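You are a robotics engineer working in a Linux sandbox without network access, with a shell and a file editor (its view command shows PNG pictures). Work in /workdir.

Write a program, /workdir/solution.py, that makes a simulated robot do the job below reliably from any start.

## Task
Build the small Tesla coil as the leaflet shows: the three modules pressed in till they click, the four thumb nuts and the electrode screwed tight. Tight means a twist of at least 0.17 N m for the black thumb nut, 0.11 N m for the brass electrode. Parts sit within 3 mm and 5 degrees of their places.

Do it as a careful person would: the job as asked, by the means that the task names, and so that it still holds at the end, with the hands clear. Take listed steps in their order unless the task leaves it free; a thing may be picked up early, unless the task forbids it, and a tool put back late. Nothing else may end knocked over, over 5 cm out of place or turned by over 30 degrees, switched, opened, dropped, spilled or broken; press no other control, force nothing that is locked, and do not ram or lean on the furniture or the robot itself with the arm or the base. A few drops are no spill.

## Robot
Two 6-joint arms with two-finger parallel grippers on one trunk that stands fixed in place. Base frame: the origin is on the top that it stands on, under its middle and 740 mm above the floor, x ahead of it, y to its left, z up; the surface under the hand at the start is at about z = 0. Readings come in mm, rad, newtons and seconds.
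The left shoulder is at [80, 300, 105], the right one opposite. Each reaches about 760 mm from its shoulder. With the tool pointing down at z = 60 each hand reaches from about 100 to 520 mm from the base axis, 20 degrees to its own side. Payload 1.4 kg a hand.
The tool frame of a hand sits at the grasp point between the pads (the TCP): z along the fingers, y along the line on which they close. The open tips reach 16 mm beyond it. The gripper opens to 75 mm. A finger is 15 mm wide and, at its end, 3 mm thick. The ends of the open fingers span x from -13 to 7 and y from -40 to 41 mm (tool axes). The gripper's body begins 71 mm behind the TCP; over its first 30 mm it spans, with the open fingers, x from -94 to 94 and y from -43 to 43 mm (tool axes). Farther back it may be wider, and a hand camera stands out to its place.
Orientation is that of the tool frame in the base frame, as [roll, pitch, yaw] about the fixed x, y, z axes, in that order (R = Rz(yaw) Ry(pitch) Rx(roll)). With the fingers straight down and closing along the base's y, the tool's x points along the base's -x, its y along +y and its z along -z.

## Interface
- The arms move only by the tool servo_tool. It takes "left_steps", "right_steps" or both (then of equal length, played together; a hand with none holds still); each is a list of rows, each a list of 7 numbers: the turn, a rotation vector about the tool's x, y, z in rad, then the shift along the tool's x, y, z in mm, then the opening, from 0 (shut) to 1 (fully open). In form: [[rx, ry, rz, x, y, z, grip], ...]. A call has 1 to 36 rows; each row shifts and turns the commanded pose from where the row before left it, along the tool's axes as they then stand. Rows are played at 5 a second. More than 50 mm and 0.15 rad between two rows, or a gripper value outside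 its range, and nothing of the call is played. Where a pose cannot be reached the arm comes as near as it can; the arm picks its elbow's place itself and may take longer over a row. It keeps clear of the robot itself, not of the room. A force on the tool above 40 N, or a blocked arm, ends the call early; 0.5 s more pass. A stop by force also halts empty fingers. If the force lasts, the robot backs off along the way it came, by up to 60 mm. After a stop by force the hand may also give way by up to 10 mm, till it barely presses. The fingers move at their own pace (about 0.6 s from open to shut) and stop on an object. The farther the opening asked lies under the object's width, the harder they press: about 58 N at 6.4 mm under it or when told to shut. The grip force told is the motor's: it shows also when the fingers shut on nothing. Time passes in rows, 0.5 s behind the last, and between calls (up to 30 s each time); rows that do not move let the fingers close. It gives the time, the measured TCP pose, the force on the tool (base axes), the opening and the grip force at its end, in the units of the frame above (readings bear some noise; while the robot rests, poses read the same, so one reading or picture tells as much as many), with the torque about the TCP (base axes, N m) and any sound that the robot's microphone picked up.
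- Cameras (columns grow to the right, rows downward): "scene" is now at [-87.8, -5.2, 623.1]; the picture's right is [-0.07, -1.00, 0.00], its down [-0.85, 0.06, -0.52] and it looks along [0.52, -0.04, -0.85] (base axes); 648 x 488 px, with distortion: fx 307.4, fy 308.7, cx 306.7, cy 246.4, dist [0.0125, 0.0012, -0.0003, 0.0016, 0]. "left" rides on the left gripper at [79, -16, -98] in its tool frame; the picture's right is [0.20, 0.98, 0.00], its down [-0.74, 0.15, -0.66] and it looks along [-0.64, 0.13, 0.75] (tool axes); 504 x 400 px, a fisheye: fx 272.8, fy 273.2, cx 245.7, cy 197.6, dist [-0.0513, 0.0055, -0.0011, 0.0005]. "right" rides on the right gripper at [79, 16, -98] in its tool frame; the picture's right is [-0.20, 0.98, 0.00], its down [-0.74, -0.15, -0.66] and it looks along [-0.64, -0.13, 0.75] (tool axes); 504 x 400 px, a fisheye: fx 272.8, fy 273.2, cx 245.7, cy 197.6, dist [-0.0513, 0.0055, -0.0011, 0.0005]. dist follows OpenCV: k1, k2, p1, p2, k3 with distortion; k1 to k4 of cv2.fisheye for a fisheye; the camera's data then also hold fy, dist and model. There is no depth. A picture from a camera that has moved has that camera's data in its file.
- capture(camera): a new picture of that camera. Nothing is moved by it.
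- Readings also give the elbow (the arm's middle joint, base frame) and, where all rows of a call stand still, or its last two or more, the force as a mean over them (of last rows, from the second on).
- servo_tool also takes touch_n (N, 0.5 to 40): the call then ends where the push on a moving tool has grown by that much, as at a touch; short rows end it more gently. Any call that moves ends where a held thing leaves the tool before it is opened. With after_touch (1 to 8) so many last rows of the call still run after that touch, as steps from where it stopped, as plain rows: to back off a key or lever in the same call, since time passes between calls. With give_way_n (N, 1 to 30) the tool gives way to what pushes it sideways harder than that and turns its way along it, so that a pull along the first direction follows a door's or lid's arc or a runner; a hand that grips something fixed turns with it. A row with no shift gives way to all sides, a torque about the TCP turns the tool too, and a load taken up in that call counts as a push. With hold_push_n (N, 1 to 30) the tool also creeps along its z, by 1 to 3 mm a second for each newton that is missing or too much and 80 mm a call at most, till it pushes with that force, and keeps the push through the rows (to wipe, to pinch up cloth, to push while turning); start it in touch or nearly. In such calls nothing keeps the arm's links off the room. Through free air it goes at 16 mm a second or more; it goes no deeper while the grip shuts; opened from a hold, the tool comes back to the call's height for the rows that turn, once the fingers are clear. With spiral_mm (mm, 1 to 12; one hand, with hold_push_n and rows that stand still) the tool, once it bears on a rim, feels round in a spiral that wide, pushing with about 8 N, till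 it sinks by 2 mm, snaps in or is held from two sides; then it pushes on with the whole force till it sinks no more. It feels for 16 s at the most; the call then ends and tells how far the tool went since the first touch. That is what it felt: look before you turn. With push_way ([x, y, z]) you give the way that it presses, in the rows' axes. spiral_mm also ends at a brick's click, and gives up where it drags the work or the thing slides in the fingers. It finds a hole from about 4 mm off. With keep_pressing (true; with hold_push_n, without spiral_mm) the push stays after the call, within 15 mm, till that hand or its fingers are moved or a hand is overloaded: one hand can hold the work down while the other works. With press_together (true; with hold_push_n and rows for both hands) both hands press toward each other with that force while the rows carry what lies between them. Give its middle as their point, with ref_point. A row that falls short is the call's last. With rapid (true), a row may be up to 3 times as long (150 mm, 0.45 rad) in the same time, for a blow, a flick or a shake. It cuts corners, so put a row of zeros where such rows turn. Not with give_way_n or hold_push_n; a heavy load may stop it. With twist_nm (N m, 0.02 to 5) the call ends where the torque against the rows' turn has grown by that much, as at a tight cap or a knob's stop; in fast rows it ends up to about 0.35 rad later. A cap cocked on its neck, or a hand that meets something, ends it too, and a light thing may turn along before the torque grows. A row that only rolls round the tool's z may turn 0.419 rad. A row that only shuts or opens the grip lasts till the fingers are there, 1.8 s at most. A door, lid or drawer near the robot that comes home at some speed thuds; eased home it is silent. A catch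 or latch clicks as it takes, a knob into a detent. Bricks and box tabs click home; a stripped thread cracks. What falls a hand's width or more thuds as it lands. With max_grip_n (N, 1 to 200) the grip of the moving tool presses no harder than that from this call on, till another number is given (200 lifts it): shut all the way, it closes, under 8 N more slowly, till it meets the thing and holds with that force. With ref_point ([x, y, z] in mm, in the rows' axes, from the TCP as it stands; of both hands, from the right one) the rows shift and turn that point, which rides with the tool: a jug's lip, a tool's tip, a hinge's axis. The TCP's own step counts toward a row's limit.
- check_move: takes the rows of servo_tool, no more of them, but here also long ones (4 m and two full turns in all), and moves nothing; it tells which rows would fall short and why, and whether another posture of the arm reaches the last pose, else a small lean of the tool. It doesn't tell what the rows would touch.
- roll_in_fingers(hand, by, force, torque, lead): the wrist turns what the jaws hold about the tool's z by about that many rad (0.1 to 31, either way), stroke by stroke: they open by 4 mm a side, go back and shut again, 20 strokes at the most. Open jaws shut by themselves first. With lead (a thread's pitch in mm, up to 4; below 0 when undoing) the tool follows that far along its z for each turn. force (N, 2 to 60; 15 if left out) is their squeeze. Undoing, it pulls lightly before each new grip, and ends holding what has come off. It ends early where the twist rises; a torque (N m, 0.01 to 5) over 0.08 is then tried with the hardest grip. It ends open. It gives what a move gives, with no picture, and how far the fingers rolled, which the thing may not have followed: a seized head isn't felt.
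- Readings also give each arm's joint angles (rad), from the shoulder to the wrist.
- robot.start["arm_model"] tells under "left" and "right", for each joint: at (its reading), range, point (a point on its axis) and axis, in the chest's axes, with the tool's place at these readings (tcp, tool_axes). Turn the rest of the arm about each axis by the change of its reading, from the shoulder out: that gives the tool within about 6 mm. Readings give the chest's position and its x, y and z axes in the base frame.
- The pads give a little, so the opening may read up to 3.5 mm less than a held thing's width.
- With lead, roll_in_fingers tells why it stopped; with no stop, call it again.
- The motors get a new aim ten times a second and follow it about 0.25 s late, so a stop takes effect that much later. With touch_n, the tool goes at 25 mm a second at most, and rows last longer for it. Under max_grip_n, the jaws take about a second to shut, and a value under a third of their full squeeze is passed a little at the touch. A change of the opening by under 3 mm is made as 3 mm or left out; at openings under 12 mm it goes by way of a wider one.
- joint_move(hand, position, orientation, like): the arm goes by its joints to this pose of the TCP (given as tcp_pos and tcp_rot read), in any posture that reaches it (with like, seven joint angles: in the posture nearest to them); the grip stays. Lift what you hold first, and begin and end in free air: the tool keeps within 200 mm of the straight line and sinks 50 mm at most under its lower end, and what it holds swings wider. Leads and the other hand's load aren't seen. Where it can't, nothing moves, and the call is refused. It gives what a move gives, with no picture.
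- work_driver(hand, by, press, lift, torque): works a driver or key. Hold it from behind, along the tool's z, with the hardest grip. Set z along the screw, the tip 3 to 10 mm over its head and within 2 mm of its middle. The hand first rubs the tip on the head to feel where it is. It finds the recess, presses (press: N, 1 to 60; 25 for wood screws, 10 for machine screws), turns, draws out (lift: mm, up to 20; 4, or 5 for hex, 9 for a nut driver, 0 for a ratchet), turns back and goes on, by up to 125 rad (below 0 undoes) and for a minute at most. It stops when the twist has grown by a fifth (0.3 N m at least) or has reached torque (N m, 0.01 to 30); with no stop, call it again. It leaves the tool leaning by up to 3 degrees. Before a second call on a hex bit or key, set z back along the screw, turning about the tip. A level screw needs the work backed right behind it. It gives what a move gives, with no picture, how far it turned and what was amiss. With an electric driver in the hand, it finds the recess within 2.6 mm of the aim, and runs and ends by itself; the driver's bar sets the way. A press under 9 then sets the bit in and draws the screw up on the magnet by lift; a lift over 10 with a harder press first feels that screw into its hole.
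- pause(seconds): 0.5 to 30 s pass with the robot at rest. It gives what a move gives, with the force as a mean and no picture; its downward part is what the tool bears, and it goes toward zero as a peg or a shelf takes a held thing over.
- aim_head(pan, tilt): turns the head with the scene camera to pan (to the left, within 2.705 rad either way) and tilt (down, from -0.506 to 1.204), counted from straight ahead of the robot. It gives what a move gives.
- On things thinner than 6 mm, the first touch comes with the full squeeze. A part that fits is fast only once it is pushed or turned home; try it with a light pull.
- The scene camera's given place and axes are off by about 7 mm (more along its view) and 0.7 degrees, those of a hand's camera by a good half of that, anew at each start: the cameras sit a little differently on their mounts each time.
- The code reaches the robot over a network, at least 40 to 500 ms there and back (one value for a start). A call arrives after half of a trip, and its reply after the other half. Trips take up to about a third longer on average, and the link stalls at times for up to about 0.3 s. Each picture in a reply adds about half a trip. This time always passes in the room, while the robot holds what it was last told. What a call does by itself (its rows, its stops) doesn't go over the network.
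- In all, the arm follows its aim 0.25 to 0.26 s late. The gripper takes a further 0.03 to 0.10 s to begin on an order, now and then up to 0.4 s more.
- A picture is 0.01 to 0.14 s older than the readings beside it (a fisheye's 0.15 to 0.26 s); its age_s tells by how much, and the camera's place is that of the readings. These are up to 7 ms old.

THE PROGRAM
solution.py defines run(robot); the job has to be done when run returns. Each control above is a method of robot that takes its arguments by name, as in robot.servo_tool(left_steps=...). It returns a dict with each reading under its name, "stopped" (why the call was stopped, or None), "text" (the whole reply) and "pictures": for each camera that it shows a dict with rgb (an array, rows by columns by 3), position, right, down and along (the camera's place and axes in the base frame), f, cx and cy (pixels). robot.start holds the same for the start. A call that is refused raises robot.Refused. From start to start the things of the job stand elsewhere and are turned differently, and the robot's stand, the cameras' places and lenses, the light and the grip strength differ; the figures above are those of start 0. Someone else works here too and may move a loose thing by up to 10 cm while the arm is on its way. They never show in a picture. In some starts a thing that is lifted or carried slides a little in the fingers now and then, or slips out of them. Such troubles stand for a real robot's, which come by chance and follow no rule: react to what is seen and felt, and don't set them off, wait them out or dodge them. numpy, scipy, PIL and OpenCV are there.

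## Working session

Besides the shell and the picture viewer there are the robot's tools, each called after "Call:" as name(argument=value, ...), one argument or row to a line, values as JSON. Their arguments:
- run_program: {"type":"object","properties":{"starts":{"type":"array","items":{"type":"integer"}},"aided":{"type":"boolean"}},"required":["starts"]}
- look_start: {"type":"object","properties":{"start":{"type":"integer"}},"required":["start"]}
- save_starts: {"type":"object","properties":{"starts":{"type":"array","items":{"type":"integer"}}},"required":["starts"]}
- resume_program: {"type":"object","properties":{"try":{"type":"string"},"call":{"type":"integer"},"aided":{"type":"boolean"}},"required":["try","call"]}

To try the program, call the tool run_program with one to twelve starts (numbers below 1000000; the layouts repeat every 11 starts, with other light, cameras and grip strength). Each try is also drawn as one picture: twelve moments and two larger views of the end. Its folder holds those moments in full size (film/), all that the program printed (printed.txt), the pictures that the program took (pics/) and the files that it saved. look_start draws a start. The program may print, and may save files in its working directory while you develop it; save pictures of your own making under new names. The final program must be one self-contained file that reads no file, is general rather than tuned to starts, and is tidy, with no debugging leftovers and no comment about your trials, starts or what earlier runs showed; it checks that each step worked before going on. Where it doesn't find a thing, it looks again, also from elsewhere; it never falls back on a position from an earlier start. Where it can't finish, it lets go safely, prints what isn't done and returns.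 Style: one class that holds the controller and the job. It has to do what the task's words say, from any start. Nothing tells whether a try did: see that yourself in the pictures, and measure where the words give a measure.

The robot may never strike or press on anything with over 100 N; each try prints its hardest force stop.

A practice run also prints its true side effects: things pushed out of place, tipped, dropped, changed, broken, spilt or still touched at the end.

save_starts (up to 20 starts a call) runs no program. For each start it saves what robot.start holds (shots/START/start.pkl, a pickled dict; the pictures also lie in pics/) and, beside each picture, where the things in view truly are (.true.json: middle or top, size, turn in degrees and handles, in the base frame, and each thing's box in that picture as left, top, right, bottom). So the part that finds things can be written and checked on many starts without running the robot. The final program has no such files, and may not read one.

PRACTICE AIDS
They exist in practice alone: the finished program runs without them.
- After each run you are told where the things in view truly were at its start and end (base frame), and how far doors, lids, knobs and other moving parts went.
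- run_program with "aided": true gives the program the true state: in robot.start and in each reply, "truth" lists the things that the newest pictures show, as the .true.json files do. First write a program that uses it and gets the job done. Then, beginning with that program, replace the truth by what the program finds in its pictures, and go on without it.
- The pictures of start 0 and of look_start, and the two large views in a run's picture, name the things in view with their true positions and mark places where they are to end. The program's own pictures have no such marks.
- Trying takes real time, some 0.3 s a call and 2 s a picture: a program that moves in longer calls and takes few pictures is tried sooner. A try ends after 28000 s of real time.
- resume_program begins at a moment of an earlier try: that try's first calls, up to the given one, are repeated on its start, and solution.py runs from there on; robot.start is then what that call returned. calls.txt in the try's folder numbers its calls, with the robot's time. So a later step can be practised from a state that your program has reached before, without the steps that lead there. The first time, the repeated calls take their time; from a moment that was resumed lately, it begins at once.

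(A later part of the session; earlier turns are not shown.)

```bash
cd /workdir; sed -n 320,490p dev/src/a_vis.py
```

```text
    grid = pixels.reshape(-1, pixels.shape[-2], 2).astype(np.float32)
    image = np.atleast_3d(image)
    values = [cv2.remap(image[..., k:k + 4], grid, None, cv2.INTER_LINEAR) for k in range(0, image.shape[2], 4)]
    return np.dstack(values).reshape(*pixels.shape[:-1], -1)


def contrast(step, level):
    """A colour step against the local level, with a change of hue counting more than one of brightness."""
    relative = 150 * step / (level + 25)
    return 1.6 * (relative - 0.6 * relative.mean(-1, keepdims=True))


def slopes(view, blur):
    """Colour gradients along the picture's columns and rows, scaled so that a step reads about its height."""
    if blur not in view.slopes:
        smooth, level = (cv2.GaussianBlur(view.rgb, (0, 0), sigma) for sigma in (blur, blur + 2.5))
        gain = 2.5 * np.hypot(blur, 1.1) / 8
        view.slopes[blur] = [contrast(cv2.Sobel(smooth, -1, dx, 1 - dx, scale=gain), level) for dx in (1, 0)]
    return view.slopes[blur]


def visible_edges(view, camera, scene, index, sparse=1.0):
    """The edge points of scene[index] that the camera should see, with the colour step across each."""
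    body, pose = scene[index]
    eye = camera[:3, 3]
    pixel = np.linalg.norm(carry(pose, body.middle) - eye) / view.focal[0]
    points, tangents = outline(body, carry(inverse(pose), eye), sparse * np.clip(body.reach / 14, 1.5 * pixel, 4 * pixel))
    keep = in_picture(view, project(view, carry(inverse(camera) @ pose, points)))
    points, tangents = points[keep], tangents[keep]
    sight = carry(pose, points) - eye
    distance = np.linalg.norm(sight, axis=1)
    rays = unit(sight)
    across = np.cross(tangents @ pose[:3, :3].T, rays)
    keep = (cast(scene, eye, rays)[0] > distance - 0.4) & (np.linalg.norm(across, axis=1) > 0.25)
    points, distance, rays, across = points[keep], distance[keep], rays[keep], unit(across[keep])
    sides = [cast(scene, eye, unit(rays + across * reach / view.focal[0])) for reach in (0.9, -0.9, 3.0, -3.0)]
    step = contrast(sides[0][1] - sides[1][1], (sides[0][1] + sides[1][1]) / 2)
    keep = np.linalg.norm(step, axis=1) > 22
    for far, colour, owner in sides:
        keep &= ((owner == index) | (far > distance - 6)) & np.isfinite(colour[:, 0])
    narrow = np.maximum(*[np.linalg.norm(sides[k][1] - sides[k + 2][1], axis=1) for k in (0, 1)]) > 22
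    shading = np.linalg.norm(unit(sides[0][1]) - unit(sides[1][1]), axis=1) < 1e-6
    return SimpleNamespace(points=points[keep], across=across[keep] @ pose[:3, :3], step=step[keep],
                           trust=np.where(shading, 0.3, np.where(narrow, 0.4, 1.0))[keep])


def edge_pixels(view, edges, poses):
    """Pixels and picture normals of the edge points for one or many poses of the body in the camera's frame."""
    points = carry_many(poses, edges.points)
    pixels = project(view, points)
    across = edges.across @ np.swapaxes(poses[..., :3, :3], -1, -2)
    along = project(view, points + 0.01 * np.cross(across, unit(points))) - pixels
    return pixels, unit(along[..., ::-1] * (-1, 1))


def edge_match(view, edges, pixels, normals, blur):
    """From 0 to 1 for each edge point: how well the picture shows the expected colour step there."""
    by_x, by_y = (read_at(image, pixels) for image in slopes(view, blur))
    seen = ((by_x * normals[..., :1] + by_y * normals[..., 1:]) * unit(edges.step)).sum(-1)
    whole = np.sqrt((by_x * by_x + by_y * by_y).sum(-1))
    size = np.linalg.norm(edges.step, axis=1)
    match = np.maximum(seen / (whole + 2), 0) ** 3 * np.tanh(whole / (0.3 * size + 8))
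    return match * in_picture(view, pixels, 1)


def find_edges(view, edges, pose, reach):
    """Seeks each edge along its normal; gives the pixels found, the normals and a weight for each."""
    pixels, normals = edge_pixels(view, edges, pose)
    offsets = np.arange(-reach - 1, reach + 1.01, 0.5)
    probes = pixels[:, None] + offsets[:, None] * normals[:, None]
    by_x, by_y = (read_at(image, probes) for image in slopes(view, 0.6))
    normal, colour = normals[:, None], unit(edges.step)[:, None]
    seen = np.maximum(((by_x * normal[..., :1] + by_y * normal[..., 1:]) * colour).sum(-1), 0)
    whole = np.sqrt((by_x * by_x + by_y * by_y).sum(-1))
    left, middle, right = seen[:, :-2], seen[:, 1:-1], seen[:, 2:]
    size = np.linalg.norm(edges.step, axis=1)[:, None]
    quality = (middle / (whole[:, 1:-1] + 2)) ** 2 * np.tanh(middle / (0.3 * size + 8))
    quality *= (middle >= left) & (middle > right)
    best = (quality * np.exp(-0.5 * (offsets[1:-1] / (0.7 * reach)) ** 2)).argmax(1)
    row = np.arange(len(best))
    left, middle, right = left[row, best], middle[row, best], right[row, best]
    offset = offsets[1:-1][best] + 0.25 * (right - left) / np.maximum(2 * middle - left - right, 1e-3)
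    weight = quality[row, best] ** 2 * edges.trust
    return pixels + (offset * (weight > 0))[:, None] * normals, normals, weight


def nudged_many(pose, steps):
    """The pose nudged by each of many steps."""
    poses = np.tile(pose, (len(steps), 1, 1))
    poses[:, :3, :3] = Rotation.from_rotvec(steps[:, 3:]).as_matrix() @ pose[:3, :3]
    poses[:, :3, 3] += steps[:, :3]
    return poses


def fit_body(view, camera, scene, index, spread):
    """Fits scene[index] to the picture, given the covariance of its pose as seen from the camera.

    Gives the step to the best pose, how well that matches (0 to 1), and the picture's evidence on the step as an
    information matrix and vector; or None if too little of the body is in sight.
    """
    body, origin = scene[index]
    to_camera, scene = inverse(camera), list(scene)
    values, axes = np.linalg.eigh(spread)
    root = axes * np.sqrt(np.maximum(values, 0))
    random, best = np.random.default_rng(0), np.zeros(6)

    def edges_at(draw, sparse=1.0):
        scene[index] = (body, nudge(origin, root @ draw))
        return visible_edges(view, camera, scene, index, sparse)

    edges = edges_at(best, 1.6)
    if len(edges.points) < 8:
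        return None
    probes = edge_pixels(view, edges, to_camera @ nudged_many(origin, np.vstack([best, 0.1 * root.T])))
    swing = 10 * np.sqrt((((probes[0][1:] - probes[0][0]) * probes[1][0]).sum(-1) ** 2).sum(0).mean())
    size = body.reach * view.focal[0] / np.linalg.norm(carry(origin, body.middle) - camera[:3, 3])
    scale, count = 1.4, 900 if swing > 4 else 300
    while swing * scale > 0.9:
        draws = np.vstack([best, best + scale * random.normal(size=(count, 6))])
        blur = float(np.clip(round(min(swing * scale / 3, size / 6)), 1, 4))
        match = edge_match(view, edges, *edge_pixels(view, edges, to_camera @ nudged_many(origin, draws @ root.T)), blur)
        best = draws[(match @ edges.trust / edges.trust.sum() - 0.002 * (draws ** 2).sum(1)).argmax()]
        scale, count, edges = scale / 2.5, 250, edges_at(best, 1.6)
        if len(edges.points) < 8:
            return None
    for reach, hop in ((2.5, False), (2.0, True), (1.5, False)) if body.pitch else ((2.5, False), (1.5, False)):
        if hop:  # a pattern that repeats also fits one pitch aside
            shifts = np.outer((0, -1, 1), np.r_[body.pitch * scene[index][1][:3, 0], 0, 0, 0])
            draws = best + shifts @ np.linalg.pinv(root).T
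            match = edge_match(view, edges, *edge_pixels(view, edges, to_camera @ nudged_many(origin, draws @ root.T)), 0.6)
            best = draws[(match @ edges.trust / edges.trust.sum() - 0.002 * (draws ** 2).sum(1)).argmax()]
        edges = edges_at(best)
        if len(edges.points) < 8:
            return None
        found, normals, weight = find_edges(view, edges, to_camera @ scene[index][1], reach)
        for _ in range(3):
            step = root @ best
            steps = step + np.vstack([np.zeros(6), 1e-4 * np.eye(6)])
            misses = ((edge_pixels(view, edges, to_camera @ nudged_many(origin, steps))[0] - found) * normals).sum(-1)
            # The seventh unknown is the glow by which bright faces seem to spread over dark ones.
            slope = np.c_[((misses[1:] - misses[0]) / 1e-4).T, np.sign(edges.step.sum(1))]
            weighted = slope.T * weight / (1 + (misses[0] / (0.4 * reach)) ** 2) ** 2 / 0.8 ** 2
            matrix, vector = weighted @ slope, weighted @ (slope[:, :6] @ step - misses[0])
            glow = matrix[:6, 6] / (matrix[6, 6] + 1 / 0.2 ** 2)
            matrix, vector = matrix[:6, :6] - np.outer(glow, matrix[6, :6]), vector[:6] - glow * vector[6]
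            best = np.linalg.solve(root.T @ matrix @ root + np.eye(6), root.T @ vector)
    match = edge_match(view, edges, *edge_pixels(view, edges, to_camera @ nudge(origin, root @ best)), 0.6)
    return SimpleNamespace(step=root @ best, match=match @ edges.trust / edges.trust.sum(), count=edges.trust.sum(),
                           strain=np.linalg.norm(best), matrix=matrix, vector=vector)


def clutter_of(view, camera, scene):
    """For each pixel: its tint, how far it shows something that is neither table nor in the scene, and 1 where
    nothing of the scene stands."""
    height, width = view.rgb.shape[:2]
    pixels = np.stack(np.meshgrid(np.arange(0.5, width, 2), np.arange(0.5, height, 2)), -1)
    owner = cast(scene, camera[:3, 3], sight_lines(view, pixels) @ camera[:3, :3].T)[2].reshape(pixels.shape[:2])
    free = cv2.erode(cv2.resize(np.uint8(owner < 0), (width, height), interpolation=cv2.INTER_NEAREST), np.ones((3, 3)))
    free = free * in_picture(view, np.stack(np.meshgrid(np.arange(width), np.arange(height)), -1))
    return np.dstack([tint(view.rgb), free * (1 - greenness(view.rgb)), free]).astype(np.float32)


def cover(view, camera, clutter, body, pose, sigmas):
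    """Shifts a body to where it covers clutter of its own colours best; gives how well (0 to 1) and the pose."""
    eye, random = camera[:3, 3], np.random.default_rng(0)
    margin = 6 * np.linalg.norm(pose[:3, 3] - eye) / view.focal[0] + body.reach / 10
    points = random.uniform(body.low - margin, body.high + margin, (320, 3))
    rays = unit(carry(pose, points) - eye)
    _, colours, owner = cast([(body, pose)], eye, rays)
    blurred = unit(rays + 1.6 / view.focal[0] * np.vstack([camera[:3, :2].T, -camera[:3, :2].T])[:, None])
    inside, around = owner == 0, (cast([(body, pose)], eye, blurred.reshape(-1, 3))[2].reshape(4, -1) < 0).all(0) & (owner < 0)
```

```bash
cd /workdir; cat dev/src/c_filter.py
```

```text
# An arm's errors: a shift and a turn at each joint, the joints' sag under gravity, and a passing wobble of the tool.
JOINT_ERRORS = np.array([(1.5, 1.5, 1.0, 0.012, 0.015, 0.02)] + [(0.6, 0.6, 0.8, 0.003, 0.003, 0.003)] * 5)
JOINT_ERRORS[np.arange(1, 6), 3 + np.array(JOINT_AXES[1:])] = 0.015, 0.015, 0.03, 0.05, 0.06
SAG = np.array([0.001, 0.002, 0.002, 0.008, 0.008, 0.001])
WOBBLE = np.array([0.5, 0.5, 0.5, 0.002, 0.002, 0.002])
LINK_WEIGHTS = (14.0, 10.0, 7.0, 9.0)


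class CoilBuilder:
    """The controller and the job. A step that does not go as planned raises RuntimeError and is tried afresh."""

    def __init__(self, robot):
        self.robot = robot
        self.readings = dict(robot.start)
        chest = np.array(robot.start["chest position"])
        self.arms = {hand: read_arm(robot.start["arm_model"][hand], chest) for hand in HANDS}
        self.covariance = np.zeros((0, 0))
        self.things, self.barred = {}, []
        for hand, side in zip(HANDS, (1, -1)):
            arm = self.arms[hand]
            arm.errors = np.zeros(48)
            arm.slot = self.new_slot(np.r_[JOINT_ERRORS.ravel(), SAG, WOBBLE])
            arm.opening, arm.held, arm.bulk, arm.outlooks = FULL_OPENING, None, wrist_and_camera(side), 0
            arm.fingers = fingers(self.readings[hand + "_width"])
            mount = inverse(self.reading(hand)) @ make_view(robot.start["pictures"][hand]).pose
            self.add(hand + " camera", None, hand, mount, (3.5, 3.5, 3.5, 0.005, 0.005, 0.005))
            self.add(hand + " fingers", None, hand, np.eye(4), np.zeros(6))
        self.add("scene camera", None, None, make_view(robot.start["pictures"]["scene"]).pose, (5, 5, 5, 0.008, 0.008, 0.008))
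        for name in NAMES:
            self.add(name, kind_of(name), None, np.eye(4), np.zeros(6))
            self.things[name].lost = True
        for k, seat in enumerate(STORE):
            self.add(f"insulator {k + 1}", seat.kind, seat.parent, seat.local, (0.4, 0.4, 0.1, 0.004, 0.004, 0))

    # ------------------------------------------------------------ what is where

    def new_slot(self, sigmas):
        size = len(self.covariance)
        self.covariance = np.pad(self.covariance, (0, len(sigmas)))
        self.covariance[size:, size:] = np.diag(np.square(sigmas))
        return slice(size, size + len(sigmas))

    def add(self, name, kind_name, parent, local, sigmas):
        """Enters a thing, or enters it afresh, with its pose in the frame of its parent (None: the room)."""
        slot = self.things[name].slot if name in self.things else self.new_slot(sigmas)
        self.covariance[slot, :], self.covariance[:, slot] = 0, 0
        self.covariance[slot, slot] = np.diag(np.square(sigmas))
        self.things[name] = SimpleNamespace(kind=kind_name, parent=parent, local=local, slot=slot, lost=False, step=None, done=False)

    def loosen(self, name, sigmas):
        """Allows for a thing having moved a little."""
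        slot = self.things[name].slot
        self.covariance[slot, slot] += np.diag(np.square(sigmas))

    def hand_over(self, name, parent):
        """Lets a thing ride with another parent from now on, and keeps what is known of its pose."""
        thing = self.things[name]
        pose, above = self.pose(name), self.pose(parent)
        change = np.kron(np.eye(2), above[:3, :3].T) @ self.relative_slope(name, parent)
        transfer = np.eye(len(self.covariance))
        transfer[thing.slot] = change
        self.covariance = transfer @ self.covariance @ transfer.T
        thing.parent, thing.local = parent, inverse(above) @ pose

    def reading(self, hand):
        turn = Rotation.from_euler("xyz", self.readings[hand + "_tcp_rot"]).as_rotvec()
        return frame(self.readings[hand + "_tcp_pos"], turn)

    def arm_error(self, hand, reading):
        """The transform from a tool pose as read to the true one, and its slope by the arm's errors."""
        arm = self.arms[hand]
        links = arm_links(arm, arm_angles(arm, reading))
        places = [link[:3, 3] for link in links]
        masses = ((places[1] + places[2]) / 2, (places[2] + places[3]) / 2, places[3], carry(reading, (-44, 0, -110)))
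        error, slope = np.eye(4), np.zeros((6, 48))
        for j, link in enumerate(links[:6] + [reading]):
            turn = link[:3, :3]
            lever = np.block([[turn, cross_matrix(link[:3, 3]) @ turn], [np.zeros((3, 3)), turn]])
            own = slice(6 * j, 6 * j + 6) if j < 6 else slice(42, 48)
            step, slope[:, own] = arm.errors[own].copy(), lever
            if j < 6:
                moment = sum(weight * (mass - places[j]) for weight, mass, last in zip(LINK_WEIGHTS, masses, (1, 2, 3, 5))
                             if last >= j) / 1000
                torque = turn[:, JOINT_AXES[j]] @ (-moment[1], moment[0], 0)
                step[3 + JOINT_AXES[j]] += arm.errors[36 + j] * torque
                slope[:, 36 + j] = lever[:, 3 + JOINT_AXES[j]] * torque
            error = error @ link @ frame(step[:3], step[3:]) @ inverse(link)
        return error, slope

    def reading_for(self, hand, pose):
        """What the arm reads when its tool truly has this pose."""
        reading = pose
        for _ in range(3):
            reading = inverse(self.arm_error(hand, reading)[0]) @ pose
        return reading

    def pose(self, name):
        if name is None:
            return np.eye(4)
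        if name in HANDS:
            arm = self.arms[name]
            key = (*self.readings[name + "_tcp_pos"], *self.readings[name + "_tcp_rot"], *arm.errors)
            if getattr(arm, "key", None) != key:
                arm.key, (error, arm.slope) = key, self.arm_error(name, self.reading(name))
                arm.pose = error @ self.reading(name)
            return arm.pose
        return self.pose(self.things[name].parent) @ self.things[name].local

    def slope(self, name):
        """How a thing moves (as a twist about the room's origin) with each unknown of the filter."""
        if name is None or name in HANDS:
            slope = np.zeros((6, len(self.covariance)))
            if name:
                self.pose(name)
                slope[:, self.arms[name].slot] = self.arms[name].slope
            return slope
        thing = self.things[name]
        slope, turn = self.slope(thing.parent), self.pose(thing.parent)[:3, :3]
        slope[:, thing.slot] += np.block([[turn, cross_matrix(self.pose(name)[:3, 3]) @ turn], [np.zeros((3, 3)), turn]])
        return slope

    def relative_slope(self, name, other):
        """The same for the step (as nudge takes it) by which a thing moves against another."""
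        slope = self.slope(name) - self.slope(other)
        slope[:3] -= cross_matrix(self.pose(name)[:3, 3]) @ slope[3:]
        return slope

    def learn(self, slope, matrix, vector, floor):
        """Takes in evidence on slope @ unknowns, given as an information matrix and vector, plus noise floor."""
        lever = self.covariance @ slope.T
        mixer = np.linalg.inv(np.eye(len(vector)) + matrix @ (slope @ lever + np.diag(np.square(floor))))
        change = lever @ mixer @ vector
        self.covariance -= lever @ mixer @ matrix @ lever.T
        self.covariance = (self.covariance + self.covariance.T) / 2
        for arm in self.arms.values():
            arm.errors += change[arm.slot]
        for thing in self.things.values():
            thing.local = nudge(thing.local, change[thing.slot])

    def let_wobble(self, hand, travelled):
        """The passing part of an arm's error is the less known the farther the arm has gone."""
        arm, kept = self.arms[hand], np.exp(-travelled / 80)
        slot = slice(arm.slot.stop - 6, arm.slot.stop)
        arm.errors[42:] *= kept
        self.covariance[slot, :] *= kept
        self.covariance[:, slot] *= kept
        self.covariance[slot, slot] += np.diag((1 - kept * kept) * WOBBLE ** 2)

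    # ------------------------------------------------------------ seeing

    def bottom(self, name):
        """The thing on the table or in a hand on which this one stands, or itself."""
        parent = self.things[name].parent
        return self.bottom(parent) if parent in NAMES else name

    def parts(self, kind_name=None):
        """The names of the things whose places are known."""
        return [name for name in NAMES if kind_name in (None, kind_of(name))
                and not self.things[name].lost and not self.things[self.bottom(name)].lost]

    def pile(self, name):
        """The solids of a thing and of all that stands on it."""
        above = [other for other, thing in self.things.items() if thing.parent == name and not thing.lost]
        return [*self.body(name).solids] + [placed(solid, self.things[other].local) for other in above for solid in self.pile(other)]

    def body(self, name):
        thing = self.things[name]
        return KINDS[thing.kind].body if thing.kind else self.arms[thing.parent].fingers

    def arm_bodies(self, hand, angles=None):
        """An arm's column and links, without the hand, as (shape, pose)."""
        arm = self.arms[hand]
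        links = arm_links(arm, arm_angles(arm, self.reading(hand)) if angles is None else angles)
        return [(COLUMN, frame(arm.foot * (1, 1, 0))), (UPPER_ARM, links[1]), (FOREARM, links[2]), (WRIST, links[3])]

    def scene(self, camera):
        """All that stands in a camera's view, as (shape, pose), and the names of its first entries."""
        names = [hand + " fingers" for hand in HANDS] + self.parts()
        scene = [(self.body(name), self.pose(name)) for name in names] + [(MAST, np.eye(4))]
        for hand in HANDS:
            if hand != camera:
                scene += self.arm_bodies(hand) + [(self.arms[hand].bulk, self.pose(hand))]
        return scene, names

    def capture(self, camera):
        return make_view(self.robot.capture(camera=camera)["pictures"][camera])

    def fit(self, view, camera, name, jump=(0,) * 6):
        """Fits one thing to a picture, allowing for a jump of these sigmas; None if it is out of sight."""
        scene, names = self.scene(camera)
        eye, slope = self.pose(camera + " camera"), self.relative_slope(name, camera + " camera")
        body, pose = scene[names.index(name)]
        pixel = np.linalg.norm(carry(pose, body.middle) - eye[:3, 3]) / view.focal[0]
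        floor, moved = pixel * np.r_[0.2, 0.2, 0.2, np.full(3, 0.15 / body.reach)], slope[:, self.things[name].slot] * jump
        fit = fit_body(view, eye, scene, names.index(name), slope @ self.covariance @ slope.T + moved @ moved.T + np.diag(floor ** 2))
        if fit is None or fit.count < 14:
            return None
        fit.slope, fit.floor, fit.good = slope, floor, bool(fit.match > 0.25 and fit.strain < 6)
        return fit

    def sight(self, view, camera, name, wary=False):
        """Learns a thing's pose from a picture; if wary, also where it has slid in the fingers or been pushed aside.

        True: seen; False: not there; None: out of sight.
        """
        fit, parent = self.fit(view, camera, name), self.things[name].parent
        if wary and fit and fit.match < 0.65 and parent not in NAMES:
            jump = (4, 0.3, 4, 0.01, 0.12, 0.01) if parent else (14, 14, 0, 0, 0, 0.2 * bool(KINDS[kind_of(name)].turn))
            wide = self.fit(view, camera, name, jump)
            if wide and wide.good and wide.match * min(wide.count / fit.count, 1) > max(fit.match + 0.15, 0.35):
                self.loosen(name, jump)
                fit = wide
        if fit and fit.good:
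            self.learn(fit.slope, fit.matrix, fit.vector, fit.floor)
        return fit and fit.good

    def likely_places(self, view, camera, clutter, spec):
        """Where a patch of a kind's size has its colour and stands apart, best first."""
        cell = 4.0
        xs, ys = (np.arange(low, high, cell) for low, high in WORK_AREA.T)
        grid = np.stack([*np.meshgrid(xs, ys, indexing="ij"), np.full((len(xs), len(ys)), spec.height)], -1)
        seen = read_at(clutter, project(view, carry(inverse(self.pose(camera + " camera")), grid)))
        likeness = seen[..., 3] * np.exp(-((seen[..., :3] - tint(np.array(spec.colour))) ** 2).sum(-1) / (2 * 0.25 ** 2))
        inner, outer, around = (cv2.GaussianBlur(image, (0, 0), k * spec.radius / cell)
                                for image, k in ((likeness, 0.55), (likeness, 1.3), (seen[..., 3], 2.0)))
        score, places = (inner - 0.8 * outer) * (1 - around) ** 2, []
        while len(places) < 5 and score.max() > (places[0][0] / 4 if places else 0.01):
            i, j = np.unravel_index(score.argmax(), score.shape)
            places.append((score[i, j], xs[i], ys[j]))
            score[np.hypot(grid[..., 0] - xs[i], grid[..., 1] - ys[j]) < 1.2 * spec.radius] = 0
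        return [place[1:] for place in places]

    def candidates(self, view, camera, clutter, kind_name):
        """Poses in which a picture may show a kind of thing standing on the table, as (score, kind, pose)."""
        spec, eye = KINDS[kind_name], self.pose(camera + " camera")
        body = shape(*self.pile(kind_name)) if kind_name in ("rack", "base") else spec.body
        scene, names = self.scene(camera)
        sigmas = np.array([2 + spec.radius / 4, 2 + spec.radius / 4, 0, 0, 0, 0.13 if spec.turn else 0])
        facing = yaw_of(self.pose("base")) if "base" in names else -np.pi / 2
        yaws = facing + (np.arange(-spec.turn / 2 + 0.17, spec.turn / 2, 0.35) if spec.turn else np.zeros(1))
        found = []
        for x, y in self.likely_places(view, camera, clutter, spec):
            rough = sorted((cover(view, eye, clutter, body, flat(x, y, 0, yaw), sigmas) for yaw in yaws), key=lambda hit: -hit[0])
            for score, pose in rough[:4]:
                if score > 0.2:
                    score, pose = cover(view, eye, clutter, body, pose, sigmas / 2)
                    fit = fit_body(view, eye, scene + [(body, pose)], len(scene), np.diag(np.minimum(sigmas, 8) ** 2 / 4))
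                    if fit and fit.count > 8:
                        found.append((score * (0.3 + fit.match), kind_name, nudge(pose, fit.step)))
        return found

    def search(self, view, camera, names):
        """Looks all over a picture for things that stand on the table and enters those that it finds."""
        clutter = clutter_of(view, self.pose(camera + " camera"), self.scene(camera)[0])
        found = [hit for kind_name in dict.fromkeys(map(kind_of, names)) for hit in self.candidates(view, camera, clutter, kind_name)]
        for score, kind_name, pose in sorted(found, key=lambda hit: -hit[0]):
            spec, (scene, known) = KINDS[kind_name], self.scene(camera)
            name = next((name for name in names if kind_of(name) == kind_name and name not in known), None)
            if name and score > 0.22 and all(distance_between(spec.body, pose, *other) > (-3 if k < len(known) else 8)
                                             for k, other in enumerate(scene)):
                self.add(name, kind_name, None, pose, (10, 10, 0.1, 0.001, 0.001, 0.1 if spec.turn else 0))
                self.sight(view, camera, name)

    def search_leaflet(self, view):
        """Finds the leaflet by its foot and lower sides, where paper borders on the table's green."""
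        along, up = np.linspace(-195, 195, 14), np.linspace(10, 110, 7)
        inner, outer = (np.vstack([np.c_[along, np.full((14, 2), foot)]] + [np.c_[0 * up + x, 0.36 * up - 96, up] for x in (-side, side)])
                        for foot, side in (((-93, 8), 202), ((-106, 0), 218)))
        green = greenness(cv2.blur(view.rgb, (3, 3))).astype(np.float32)
        best, to_camera = flat(580, 0, 0, -np.pi / 2), inverse(self.pose("scene camera"))
        for scale, count in ((1, 9000), (0.25, 2000), (0.06, 1000)):
            poses = nudged_many(best, np.random.default_rng(0).normal(size=(count, 6)) * scale * (70, 140, 0, 0, 0, 0.25))
            inside, outside = (read_at(green, project(view, carry_many(to_camera @ poses, points)))[..., 0] for points in (inner, outer))
            score = (outside * (1 - inside)).mean(1)
            best = poses[score.argmax()]
        if score.max() > 0.5:
            self.add("leaflet", "leaflet", None, best, (6, 6, 0.1, 0.001, 0.001, 0.03))

    def study(self, view, camera, *names):
        """Learns from the named things in a picture and from some that are near. Tells for each what sight tells."""
        eye = self.pose(camera + " camera")[:3, 3]
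        marks = [name for name in self.parts() if name not in (*names, "leaflet", "bridge") and self.things[name].parent not in HANDS]
        marks.sort(key=lambda name: np.linalg.norm(self.pose(name)[:3, 3] - eye) / np.sqrt(self.body(name).reach))
        if not self.arms[camera].held:
            self.sight(view, camera, camera + " fingers")
        return {name: self.sight(view, camera, name, name in names) for name in (*names, *marks[:6])}

    def look(self, hand, *names):
        return self.study(self.capture(hand), hand, *names)
```

```bash
cd /workdir; cat dev/src/d_motion.py
```

```text
    # ------------------------------------------------------------ moving

    def command(self, control, **arguments):
        """Calls the robot and keeps its readings."""
        before = {hand: self.reading(hand) for hand in HANDS}
        reply = getattr(self.robot, control)(**arguments)
        self.readings.update(reply)
        for hand in HANDS:
            self.let_wobble(hand, span(gap(self.reading(hand), before[hand])))
            self.arms[hand].fingers = fingers(round(self.readings[hand + "_width"], 1))
            name = self.arms[hand].held
            if name and self.readings[hand + "_width"] < min(KINDS[kind_of(name)].widths) / 2:
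                self.arms[hand].held = None
                self.hand_over(name, None)
                self.things[name].lost = True
                raise RuntimeError(f"the {name} slipped out of the fingers")
        return reply

    def rows(self, hand, readings, pace):
        """Servo rows that lead through the given readings by at most pace mm each."""
        rows, last = [], self.reading(hand)
        for reading in readings:
            origin, step = last, gap(reading, last)
            count = int(max(np.linalg.norm(step[:3]) / pace, np.linalg.norm(step[3:]) * 330 / pace)) + 1
            for k in range(1, count + 1):
                pose = nudge(origin, step * k / count)
                local, last = inverse(last) @ pose, pose
                rows.append([*map(float, turn_of(local)), *map(float, local[:3, 3]), self.arms[hand].opening / FULL_OPENING])
        return rows

    def follow(self, hand, readings, pace=40.0, opening=None, **options):
        """Sets a hand's opening, if one is given, and moves it through the readings; ends early where the robot stops."""
        rows = []
        if opening is not None:
            self.arms[hand].opening = float(np.clip(opening, 0, FULL_OPENING))
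            rows = [[0.0] * 6 + [self.arms[hand].opening / FULL_OPENING]]
        rows += self.rows(hand, readings, pace)
        for first in range(0, len(rows), 36):
            reply = self.command("servo_tool", **{hand + "_steps": rows[first:first + 36]}, **options)
            if reply["stopped"]:
                break
        return reply

    def glide(self, hand, pose, pace=20.0, **options):
        """Moves the tool straight to a true pose."""
        return self.follow(hand, [self.reading_for(hand, pose)], pace, **options)

    def settle(self, hand, pose, tolerance, **options):
        """Glides to a true pose and corrects what friction leaves of the way."""
        for _ in range(3):
            if span(gap(pose, self.pose(hand)) * (1, 1, 0.4, 0.3, 0.3, 0.3)) < tolerance:
                return
            reply = self.glide(hand, pose, 15.0, **options)
            if reply["stopped"]:
                raise RuntimeError(f"the {hand} hand met something")
            if any("out of reach" in key for key in reply) and span(gap(pose, self.pose(hand))) > 4:
                self.barred.append((hand, self.angles(hand, pose)))
                raise RuntimeError(f"the {hand} hand cannot reach there")

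    def check_grip(self, hand, name, width):
        if abs(self.readings[hand + "_width"] - width + 1.5) > 4:
            raise RuntimeError(f"the fingers missed the {name}")

    def angles(self, hand, pose=None):
        """The joint angles as read now, or for a true tool pose."""
        return arm_angles(self.arms[hand], self.reading(hand) if pose is None else self.reading_for(hand, pose))

    def obstacles(self, hand, leave_out=None, parked=False):
        """All that a hand must keep clear of, as (shape, pose, extra distance); the other hand as it is, or parked."""
        other = HANDS[hand == "left"]
        tool = self.rest_pose(other) if parked else self.pose(other)
        robot = self.arm_bodies(other, self.angles(other, tool)) + [(self.arms[other].bulk, tool)]
        things = [(self.body(name), self.pose(name), 0) for name in self.parts() if name not in (leave_out, self.arms[hand].held)]
        return things + [(self.arms[other].fingers, tool, 0), (MAST, np.eye(4), 5)] + [(*body, 20) for body in robot]

    def clearance(self, hand, angles, obstacles, opening, load=None):
        """The least distances of an arm at these angles from anything and from itself; a load is (shape, pose in the tool)."""
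        reading = arm_links(self.arms[hand], angles)[-1]
        tool = self.arm_error(hand, reading)[0] @ reading
        column, upper, *links = self.arm_bodies(hand, angles)
        front = [(fingers(round(opening)), tool), (self.arms[hand].bulk, tool)] + ([(load[0], tool @ load[1])] if load else [])
        least = from_itself = min(distance_between(*body, *own, 60) for body in front for own in (column, upper))
        middles = np.array([carry(pose, body.middle) for body, pose, _ in obstacles])
        reaches = np.array([body.reach + extra for body, _, extra in obstacles])
        for body, pose in front + links + [upper]:
            for k in np.flatnonzero(np.linalg.norm(middles - carry(pose, body.middle), axis=1) - reaches - body.reach < least):
                other, other_pose, extra = obstacles[k]
                least = min(least, distance_between(body, pose, other, other_pose, max(least, 0) + extra) - extra)
        return least, from_itself

    def travel(self, hand, pose):
        """Takes the tool to a true pose through free air: briskly where there is a wide way, else slowly."""
        for margin, pace in ((24, 35.0 if self.arms[hand].held else 45.0), (11, 18.0)):
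            way = self.find_way(hand, self.angles(hand), self.angles(hand, pose), margin)
            if way:
                if self.follow(hand, way, pace)["stopped"] or span(gap(pose, self.pose(hand))) > 25:
                    raise RuntimeError(f"the {hand} hand did not get through")
                return
        raise RuntimeError(f"the {hand} hand has no free way")

    def find_way(self, hand, start, end, margin):
        """The readings along a short way between two postures that keeps a margin, less near its ends; or None."""
        arm, obstacles = self.arms[hand], self.obstacles(hand) + [(TABLE_TOP, np.eye(4), 0)]
        load = (self.body(arm.held), self.things[arm.held].local) if arm.held else None
        opening = self.readings[hand + "_width"] if arm.held else max(self.readings[hand + "_width"], arm.opening)
        ends = [(arm_links(arm, angles)[-1], self.clearance(hand, angles, obstacles, opening, load)[0]) for angles in (start, end)]
        postures = np.array([start, end, *detours(arm, start, end)])

        @cache
        def free(*angles):
            reading = arm_links(arm, angles)[-1]
            needed = min(margin, *[room - 2 + span(gap(reading, at)) * margin / 160 for at, room in ends])
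            return self.clearance(hand, np.array(angles), obstacles, opening, load)[0] >= needed

        def leg(first, second):
            count = int(np.abs((postures[second] - postures[first]) * JOINT_LEVERS).sum() / (margin + 8)) + 2
            return np.linspace(postures[first], postures[second], count)[1:]

        costs, random = np.linalg.norm((postures[:, None] - postures) * JOINT_LEVERS, axis=2) + 25, np.random.default_rng(0)
        for _ in range(600):
            before, way = dijkstra(costs, indices=1, return_predecessors=True)[1], [0]
            if before[0] < 0:
                break
            while way[-1] != 1:
                way.append(before[way[-1]])
            blocked = [k for k in way[1:-1] if not free(*postures[k])]
            costs[blocked], costs[:, blocked] = np.inf, np.inf
            for pair in () if blocked else zip(way, way[1:]):
                if not all(free(*angles) for angles in random.permutation(leg(*pair))):
                    costs[pair] = costs[pair[::-1]] = np.inf
                    costs[list(pair)] += 8
                    break
            else:
                if not blocked:
                    return thinned([[arm_links(arm, angles)[-1] for angles in leg(*pair)] for pair in zip(way, way[1:])])
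        return None

    def rest_pose(self, hand, place=RESTS[0]):
        x, y, z, yaw, lean = place
        side = 1 if hand == "left" else -1
        return flat(x, side * y, z) @ tool_turn(side * yaw, lean)

    def park(self, hand, place=RESTS[0]):
        if span(gap(self.rest_pose(hand, place), self.pose(hand))) > 45:
            self.travel(hand, self.rest_pose(hand, place))
```

```bash
cd /workdir; cat dev/src/e_job.py
```

```text
    # ------------------------------------------------------------ finding the kit

    def raise_hands(self):
        """Lifts both hands from where they start to where they hide little."""
        rows = {}
        for hand in HANDS:
            start = self.reading(hand)
            up = flat(*start[:3, 3] + (0, 0, 70)) @ tool_turn(0, 0.35)
            way = [raised(start, 15), up, self.rest_pose(hand, (280, 300, 300, 0, 0.8)), self.rest_pose(hand)]
            rows[hand + "_steps"] = self.rows(hand, way, 35.0)
        longest = max(map(len, rows.values()))
        self.command("servo_tool", **{key: steps + [[0.0] * 6 + [1.0]] * (longest - len(steps)) for key, steps in rows.items()})

    def missing(self):
        return [name for name in NAMES if self.things[name].lost]

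    def enter(self, name, seat, spin=0.0):
        """Enters a thing as resting on a seat."""
        self.add(name, seat.kind, seat.parent, seat.local @ flat(0, 0, seat.thread, spin), (0.3, 0.3, 1.5, 0.004, 0.004, 0.004))
        self.things[name].step, self.things[name].done = seat.step, not seat.twist

    def search_seat(self, view, camera, name, seat):
        """Looks whether a lost thing rests on a seat. A module that has not clicked there counts as loose."""
        if all(np.linalg.norm(self.offset(other, seat)) > 9 for other in self.parts(seat.kind)):
            before = self.things[name]
            self.enter(name, seat._replace(step=before.step) if seat.kind in SOCKETS else seat)
            self.loosen(name, (0, 0, seat.thread, 0, 0, 0))
            fit = self.fit(view, camera, name)
            if not (fit and fit.good and fit.match > 0.33):
                self.things[name] = before

    def search_missing(self, view, camera):
        """Seeks in a picture all that has no known place: on the seat that is next, on the rack and on the table."""
        if "leaflet" in self.missing() and camera == "scene":
            self.search_leaflet(view)
        for seat in self.to_do()[:1] + STORE:
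            name = next((name for name in self.missing() if kind_of(name) == seat.kind), None)
            if name and seat.parent in self.parts():
                self.search_seat(view, camera, name, seat)
        for kinds in (("base", "deck", "rack"), ("toroid", "secondary", "primary"), (*SOCKETS, "insulator", "electrode", "collar", "nut")):
            names = [name for name in self.missing() if kind_of(name) in kinds]
            if names:
                self.search(view, camera, names)

    def survey(self):
        """Finds what is missing: with the head's camera, the hands moved out of its way, then with the hands' own.

        A hand's first looks at the kit also tell how far off its readings are.
        """
        for place in RESTS:
            if self.missing():
                for hand in HANDS:
                    self.park(hand, place)
                self.search_missing(self.capture("scene"), "scene")
        for (hand, arm), outlook in product(self.arms.items(), OUTLOOKS):
            if not arm.held and (arm.outlooks < 2 or set(self.missing()) - {"leaflet"}):
                self.attempt(self.look_out, hand, *outlook)

    def look_out(self, hand, swing, roll):
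        """Looks over the table with a hand's camera, from as low as is safe."""
        arm, side = self.arms[hand], 1 if hand == "left" else -1
        self.park(HANDS[hand == "left"])
        for (height, lean), out in product(((150, 0), (195, 0.2), (240, 0.4))[2 * ("secondary" in self.missing()):], (240, 200, 280)):
            pose = flat(*arm.foot[:2], height, side * swing) @ flat(out, 0) @ tool_turn(0, lean) @ flat(0, 0, 0, -side * roll)
            angles = self.angles(hand, pose)
            if joint_room(arm, angles) > 0.04 and self.clearance(hand, angles, self.obstacles(hand), arm.opening)[0] > 35:
                self.travel(hand, pose)
                view, arm.outlooks = self.capture(hand), arm.outlooks + 1
                self.study(view, hand)
                return self.search_missing(view, hand)

    def check_table(self):
        """Looks whether the things on the table still stand where they stood, and enters anew those that are elsewhere."""
        view = self.capture("scene")
        for name in self.parts():
            thing = self.things[name]
            fit = thing.parent is None and name != "leaflet" and self.fit(view, "scene", name)
            if fit and not fit.good:
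                thing.lost = True
                self.search(view, "scene", [name])
                thing.lost = False

    def confirm(self, hand, name, *others):
        """Looks at a thing. If it is not where it was, it counts as lost; so does what it stood on, unless that is seen."""
        seen = self.look(hand, name, *others)
        if seen[name] is False:
            self.things[name if seen.get(self.bottom(name)) else self.bottom(name)].lost = True
            raise RuntimeError(f"the {name} is not where it was")

    def doubt(self, name, distance):
        """Allows for a thing having been pushed over the table."""
        name = self.bottom(name)
        turn = distance / (30 + self.body(name).reach) if KINDS[kind_of(name)].turn else 0
        self.loosen(name, (distance, distance, 0, 0, 0, turn))

    # ------------------------------------------------------------ choosing hands and grips

    def holds(self, hand, grip, poses, rise):
        """Those of a thing's poses at which a hand's joints allow this grip, as (cost, pose), cheapest first."""
        arm, found = self.arms[hand], []
        for pose in poses:
            tool = pose @ grip.tool
            if tool[2, 2] < -0.4 and joint_room(arm, arm_angles(arm, tool)) > -0.1:
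                low, high = (self.angles(hand, raised(tool, height)) for height in (0, rise))
                room = min(joint_room(arm, low), joint_room(arm, high))
                if room > 0.03 and all(other != hand or np.abs(low - angles).max() > 0.15 for other, angles in self.barred):
                    found.append((0.03 / room + 0.15 * abs(low[5]) + 0.5 * abs(low[4]), pose))
        return sorted(found, key=lambda hold: hold[0])

    def best_hold(self, hand, name, grip, holds, rise):
        """The cheapest of the holds that leaves room for the hand on its way down."""
        obstacles, best = self.obstacles(hand, name, parked=True), (np.inf, None)
        for cost, pose in holds:
            if cost >= best[0]:
                break
            rooms = np.full(2, np.inf)
            for height in (0, rise / 2, rise):
                if rooms[0] > 1:
                    angles = self.angles(hand, raised(pose @ grip.tool, height))
                    rooms = np.minimum(rooms, self.clearance(hand, angles, obstacles, grip.width + 16))
            cost += 3 / rooms[0] + max(20 - rooms[1], 0) / 5 if rooms[0] > 1 else np.inf
            if cost < best[0]:
                best = (cost, pose)
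        return best

    def plan(self, name, source, goal, entry):
        """The best hand and grip to take a thing from one pose to another, or None."""
        spec = KINDS[kind_of(name)]
        rises = (spec.rise, max(spec.rise, entry + HOVER))
        options, best = [], None
        for hand, grip in product(HANDS, grips(kind_of(name))):
            takes = self.holds(hand, grip, alike(name, source), rises[0])
            puts = self.holds(hand, grip, alike(name, goal), rises[1]) if takes else []
            if puts:
                options.append((grip.cost + takes[0][0] + puts[0][0], hand, grip, takes, puts))
        for least, hand, grip, takes, puts in sorted(options, key=lambda option: option[0]):
            if best and least >= best.cost:
                break
            put = self.best_hold(hand, name, grip, puts, rises[1])
            take = self.best_hold(hand, name, grip, takes, rises[0]) if put[0] < np.inf else put
            if grip.cost + take[0] + put[0] < (best.cost if best else np.inf):
                best = SimpleNamespace(cost=grip.cost + take[0] + put[0], name=name, hand=hand, grip=grip, take=take[1],
                                       put=put[1], rise=rises[0])
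        return best

    def free_places(self, name, yaw):
        """Places on the table where there is room to set a thing down, as (room, pose)."""
        others = [(self.body(other), self.pose(other)) for other in self.parts() if other != name]
        others += [self.arm_bodies(hand)[0] for hand in HANDS]
        poses = [flat(x, y, 0, yaw) for x, y in product(range(140, 440, 30), range(-360, 361, 30))]
        rooms = [min(distance_between(self.body(name), pose, *other, 60) for other in others) for pose in poses]
        return [(room, pose) for room, pose in zip(rooms, poses) if room > 20]

    def stopover(self, name, seat):
        """A place on the table from which a thing can be taken to its seat, and the plan to get it there."""
        goal, source = self.seat_pose(seat), self.pose(name)

        def awkward(place):
            room, pose = place
            reaches = [[np.linalg.norm(at[:2, 3] - self.arms[hand].foot[:2]) for at in (source, goal, pose)] for hand in HANDS]
            strain = sum(max(abs(min(reaches, key=lambda reach: reach[end])[2] - 270), 80) for end in (0, 1))
            return strain + 2000 / room + np.linalg.norm(pose[:3, 3] - source[:3, 3]) / 10

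        best = (np.inf, None, None)
        for tried, (_, pose) in enumerate(sorted(self.free_places(name, yaw_of(goal)), key=awkward)[:30]):
            first = self.plan(name, source, pose, 0)
            second = first and self.plan(name, pose, goal, seat.entry)
            if second and first.cost + second.cost < best[0]:
                best = (first.cost + second.cost, Seat(seat.kind, None, pose, 0), first)
            if best[0] < 3 + tried / 2:
                break
        return best[1:]

    # ------------------------------------------------------------ taking and placing

    def take(self, plan):
        """Goes to a thing, looking on the way down, grips it and lifts it."""
        name, hand, grip, arm = plan.name, plan.hand, plan.grip, self.arms[plan.hand]

        def aim(height):
            return raised(spun_like(name, self.pose(name), plan.take) @ grip.tool, height)

        self.park(HANDS[hand == "left"])
        arm.opening = grip.opening
        self.travel(hand, aim(plan.rise))
        for height, tolerance, doubt in ((plan.rise - HOVER + 8, 2.5, 3.0), (0, 1.8, 1.0), (0, 1.2, 0.5)):
            self.doubt(name, doubt)
            self.confirm(hand, name)
            self.settle(hand, aim(height), tolerance, touch_n=15)
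        thing = self.things[name]
        thing.local = thing.local @ inverse(self.pose(name)) @ spun_like(name, self.pose(name), plan.take)
        self.follow(hand, [], opening=0, max_grip_n=200)
        thing.lost = self.readings[hand + "_width"] < grip.width / 2
        self.check_grip(hand, name, grip.width)
        arm.held = name
        self.hand_over(name, hand)
        self.centre_in_fingers(name, grip)
        self.glide(hand, raised(self.pose(hand), plan.rise))

    def centre_in_fingers(self, name, grip):
        """The pads have pushed a thing to their middle and turned it parallel to them."""
        thing = self.things[name]
        step = gap(inverse(grip.tool), thing.local)
        thing.local = nudge(thing.local, step * (0, 0, 0, 1, 0, 1), np.zeros(3))
        thing.local[1, 3] = inverse(grip.tool)[1, 3]
        self.loosen(name, (0.4, 0.6, 0.4, 0.005, 0.01, 0.005))

    def seat_pose(self, seat):
        return self.pose(seat.parent) @ seat.local

    def offset(self, name, seat):
        """Where a thing's foot is from its seat, in the seat's axes."""
        return (inverse(self.seat_pose(seat)) @ self.pose(name))[:3, 3]

    def over_seat(self, name, seat, model, height):
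        """The tool's pose that holds a thing so far over the mouth of its seat."""
        pose = spun_like(name, self.seat_pose(seat), model)
        return pose @ flat(0, 0, seat.entry + height) @ inverse(self.things[name].local)

    def line_up(self, hand, seat, model):
        """Brings the held thing by sight from over its seat to just short of it."""
        name = self.arms[hand].held
        for height, tolerance, doubt in ((8, 2.0, 1.0), (3, 1.0, 0.3), (3, 0.9, 0.2)):
            self.loosen(name, doubt * np.array((1, 0.3, 1, 0.003, 0.02, 0.003)))
            if seat.parent:
                self.doubt(seat.parent, doubt)
                self.confirm(hand, seat.parent, name)
            else:
                self.look(hand, name)
            self.settle(hand, self.over_seat(name, seat, model, height), tolerance)

    def press(self, hand, force, rows=3, **options):
        """Pushes straight down with a force."""
        way = [float(v) for v in -self.pose(hand)[2, :3]]
        still = [[0.0] * 6 + [self.arms[hand].opening / FULL_OPENING]] * rows
        return self.command("servo_tool", **{hand + "_steps": still}, hold_push_n=force, push_way=way, **options)

    def ease(self, hand):
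        """Takes the strain out of an arm that bears on something: a stop at a touch sets its aim to where it is."""
        self.glide(hand, raised(self.pose(hand), -3), 1.0, touch_n=0.5)

    def lower(self, hand, seat):
        """Lowers the held thing onto its seat, feeling round where it lands on the rim. Tells whether it got there."""
        name, clicks = self.arms[hand].held, seat.kind in SOCKETS

        def height():
            return self.offset(name, seat)[2] - seat.thread

        for _ in range(3):
            before = height()
            self.press(hand, 3, min(int(before / 3) + 4, 36))
            if height() > before - 3 or height() < 3.5:
                break
        heard = ""
        if seat.parent and height() > 4:
            reply = self.press(hand, 28 if clicks else 10, spiral_mm=3)
            heard = reply.get("heard") or ""
            if not reply["stopped"]:
                self.ease(hand)
        if clicks and "snap" not in heard and height() < 4.5:
            heard = self.press(hand, 30, 10).get("heard") or ""
            self.press(hand, 1, 5)
        return "snap" in heard if clicks else height() < 4

    def let_go(self, hand, seat):
        """Leaves the held thing on its seat, lifts the hand and looks whether the thing stays."""
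        name, self.arms[hand].held = self.arms[hand].held, None
        if seat.parent:
            self.enter(name, seat, yaw_of(spun_like(name, np.eye(4), inverse(self.seat_pose(seat)) @ self.pose(name))))
        else:
            pose = self.pose(name)
            self.add(name, seat.kind, None, flat(*pose[:2, 3], 0, yaw_of(pose)), (2, 2, 0.1, 0.001, 0.001, 0.03))
        rise = max(KINDS[seat.kind].rise, seat.entry - seat.thread - KINDS[seat.kind].tips + HOVER)
        self.glide(hand, raised(self.pose(hand), rise), opening=self.readings[hand + "_width"] + 15)
        self.confirm(hand, name)

    def place(self, hand, seat, model):
        """Carries the held thing to a seat or a place on the table, where it is to stand like the model."""
        name = self.arms[hand].held
        self.travel(hand, self.over_seat(name, seat, model, HOVER))
        for _ in range(3):
            self.line_up(hand, seat, model)
            if self.lower(hand, seat):
                return self.let_go(hand, seat)
            self.glide(hand, self.over_seat(name, seat, model, 15))
        raise RuntimeError(f"the {name} does not go in")

    def put_down(self, hand):
        """Sets what a hand holds on a free place of the table."""
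        name, foot = self.arms[hand].held, self.arms[hand].foot
        grip = Grip(inverse(self.things[name].local), self.readings[hand + "_width"], 0, 0)
        places = self.free_places(name, yaw_of(self.pose(name)))
        self.park(HANDS[hand == "left"])
        for _, pose in sorted(places, key=lambda place: abs(np.linalg.norm(place[1][:2, 3] - foot[:2]) - 270) + 4000 / place[0]):
            cost, model = self.best_hold(hand, name, grip, self.holds(hand, grip, alike(name, pose), HOVER), HOVER)
            if cost < 4:
                return self.place(hand, Seat(kind_of(name), None, pose, 0), model)
        raise RuntimeError(f"there is no place to set the {name} down")

    def on_seat(self, seat):
        """The thing that has been put on a seat, or None."""
        return next((name for name in self.parts(seat.kind) if self.things[name].step == seat.step), None)

    def fill(self, seat):
        """Puts a thing on a seat, by way of the table where no one hand can do it."""
        for _ in range(3):
            self.check_table()
            loose = [name for name in self.parts(seat.kind) if self.things[name].step is None]
            if not loose or seat.parent not in self.parts():
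                raise RuntimeError(f"the {seat.parent if loose else seat.kind} is not to be seen")
            loose.sort(key=lambda name: np.linalg.norm(self.offset(name, seat)))
            plan = next(filter(None, (self.plan(name, self.pose(name), self.seat_pose(seat), seat.entry) for name in loose)), None)
            goal, plan = (seat, plan) if plan else self.stopover(loose[0], seat)
            if not plan:
                break
            self.take(plan)
            self.place(plan.hand, goal, plan.put)
            if goal is seat:
                return
        raise RuntimeError(f"no hand can take a {seat.kind} to its place")
```

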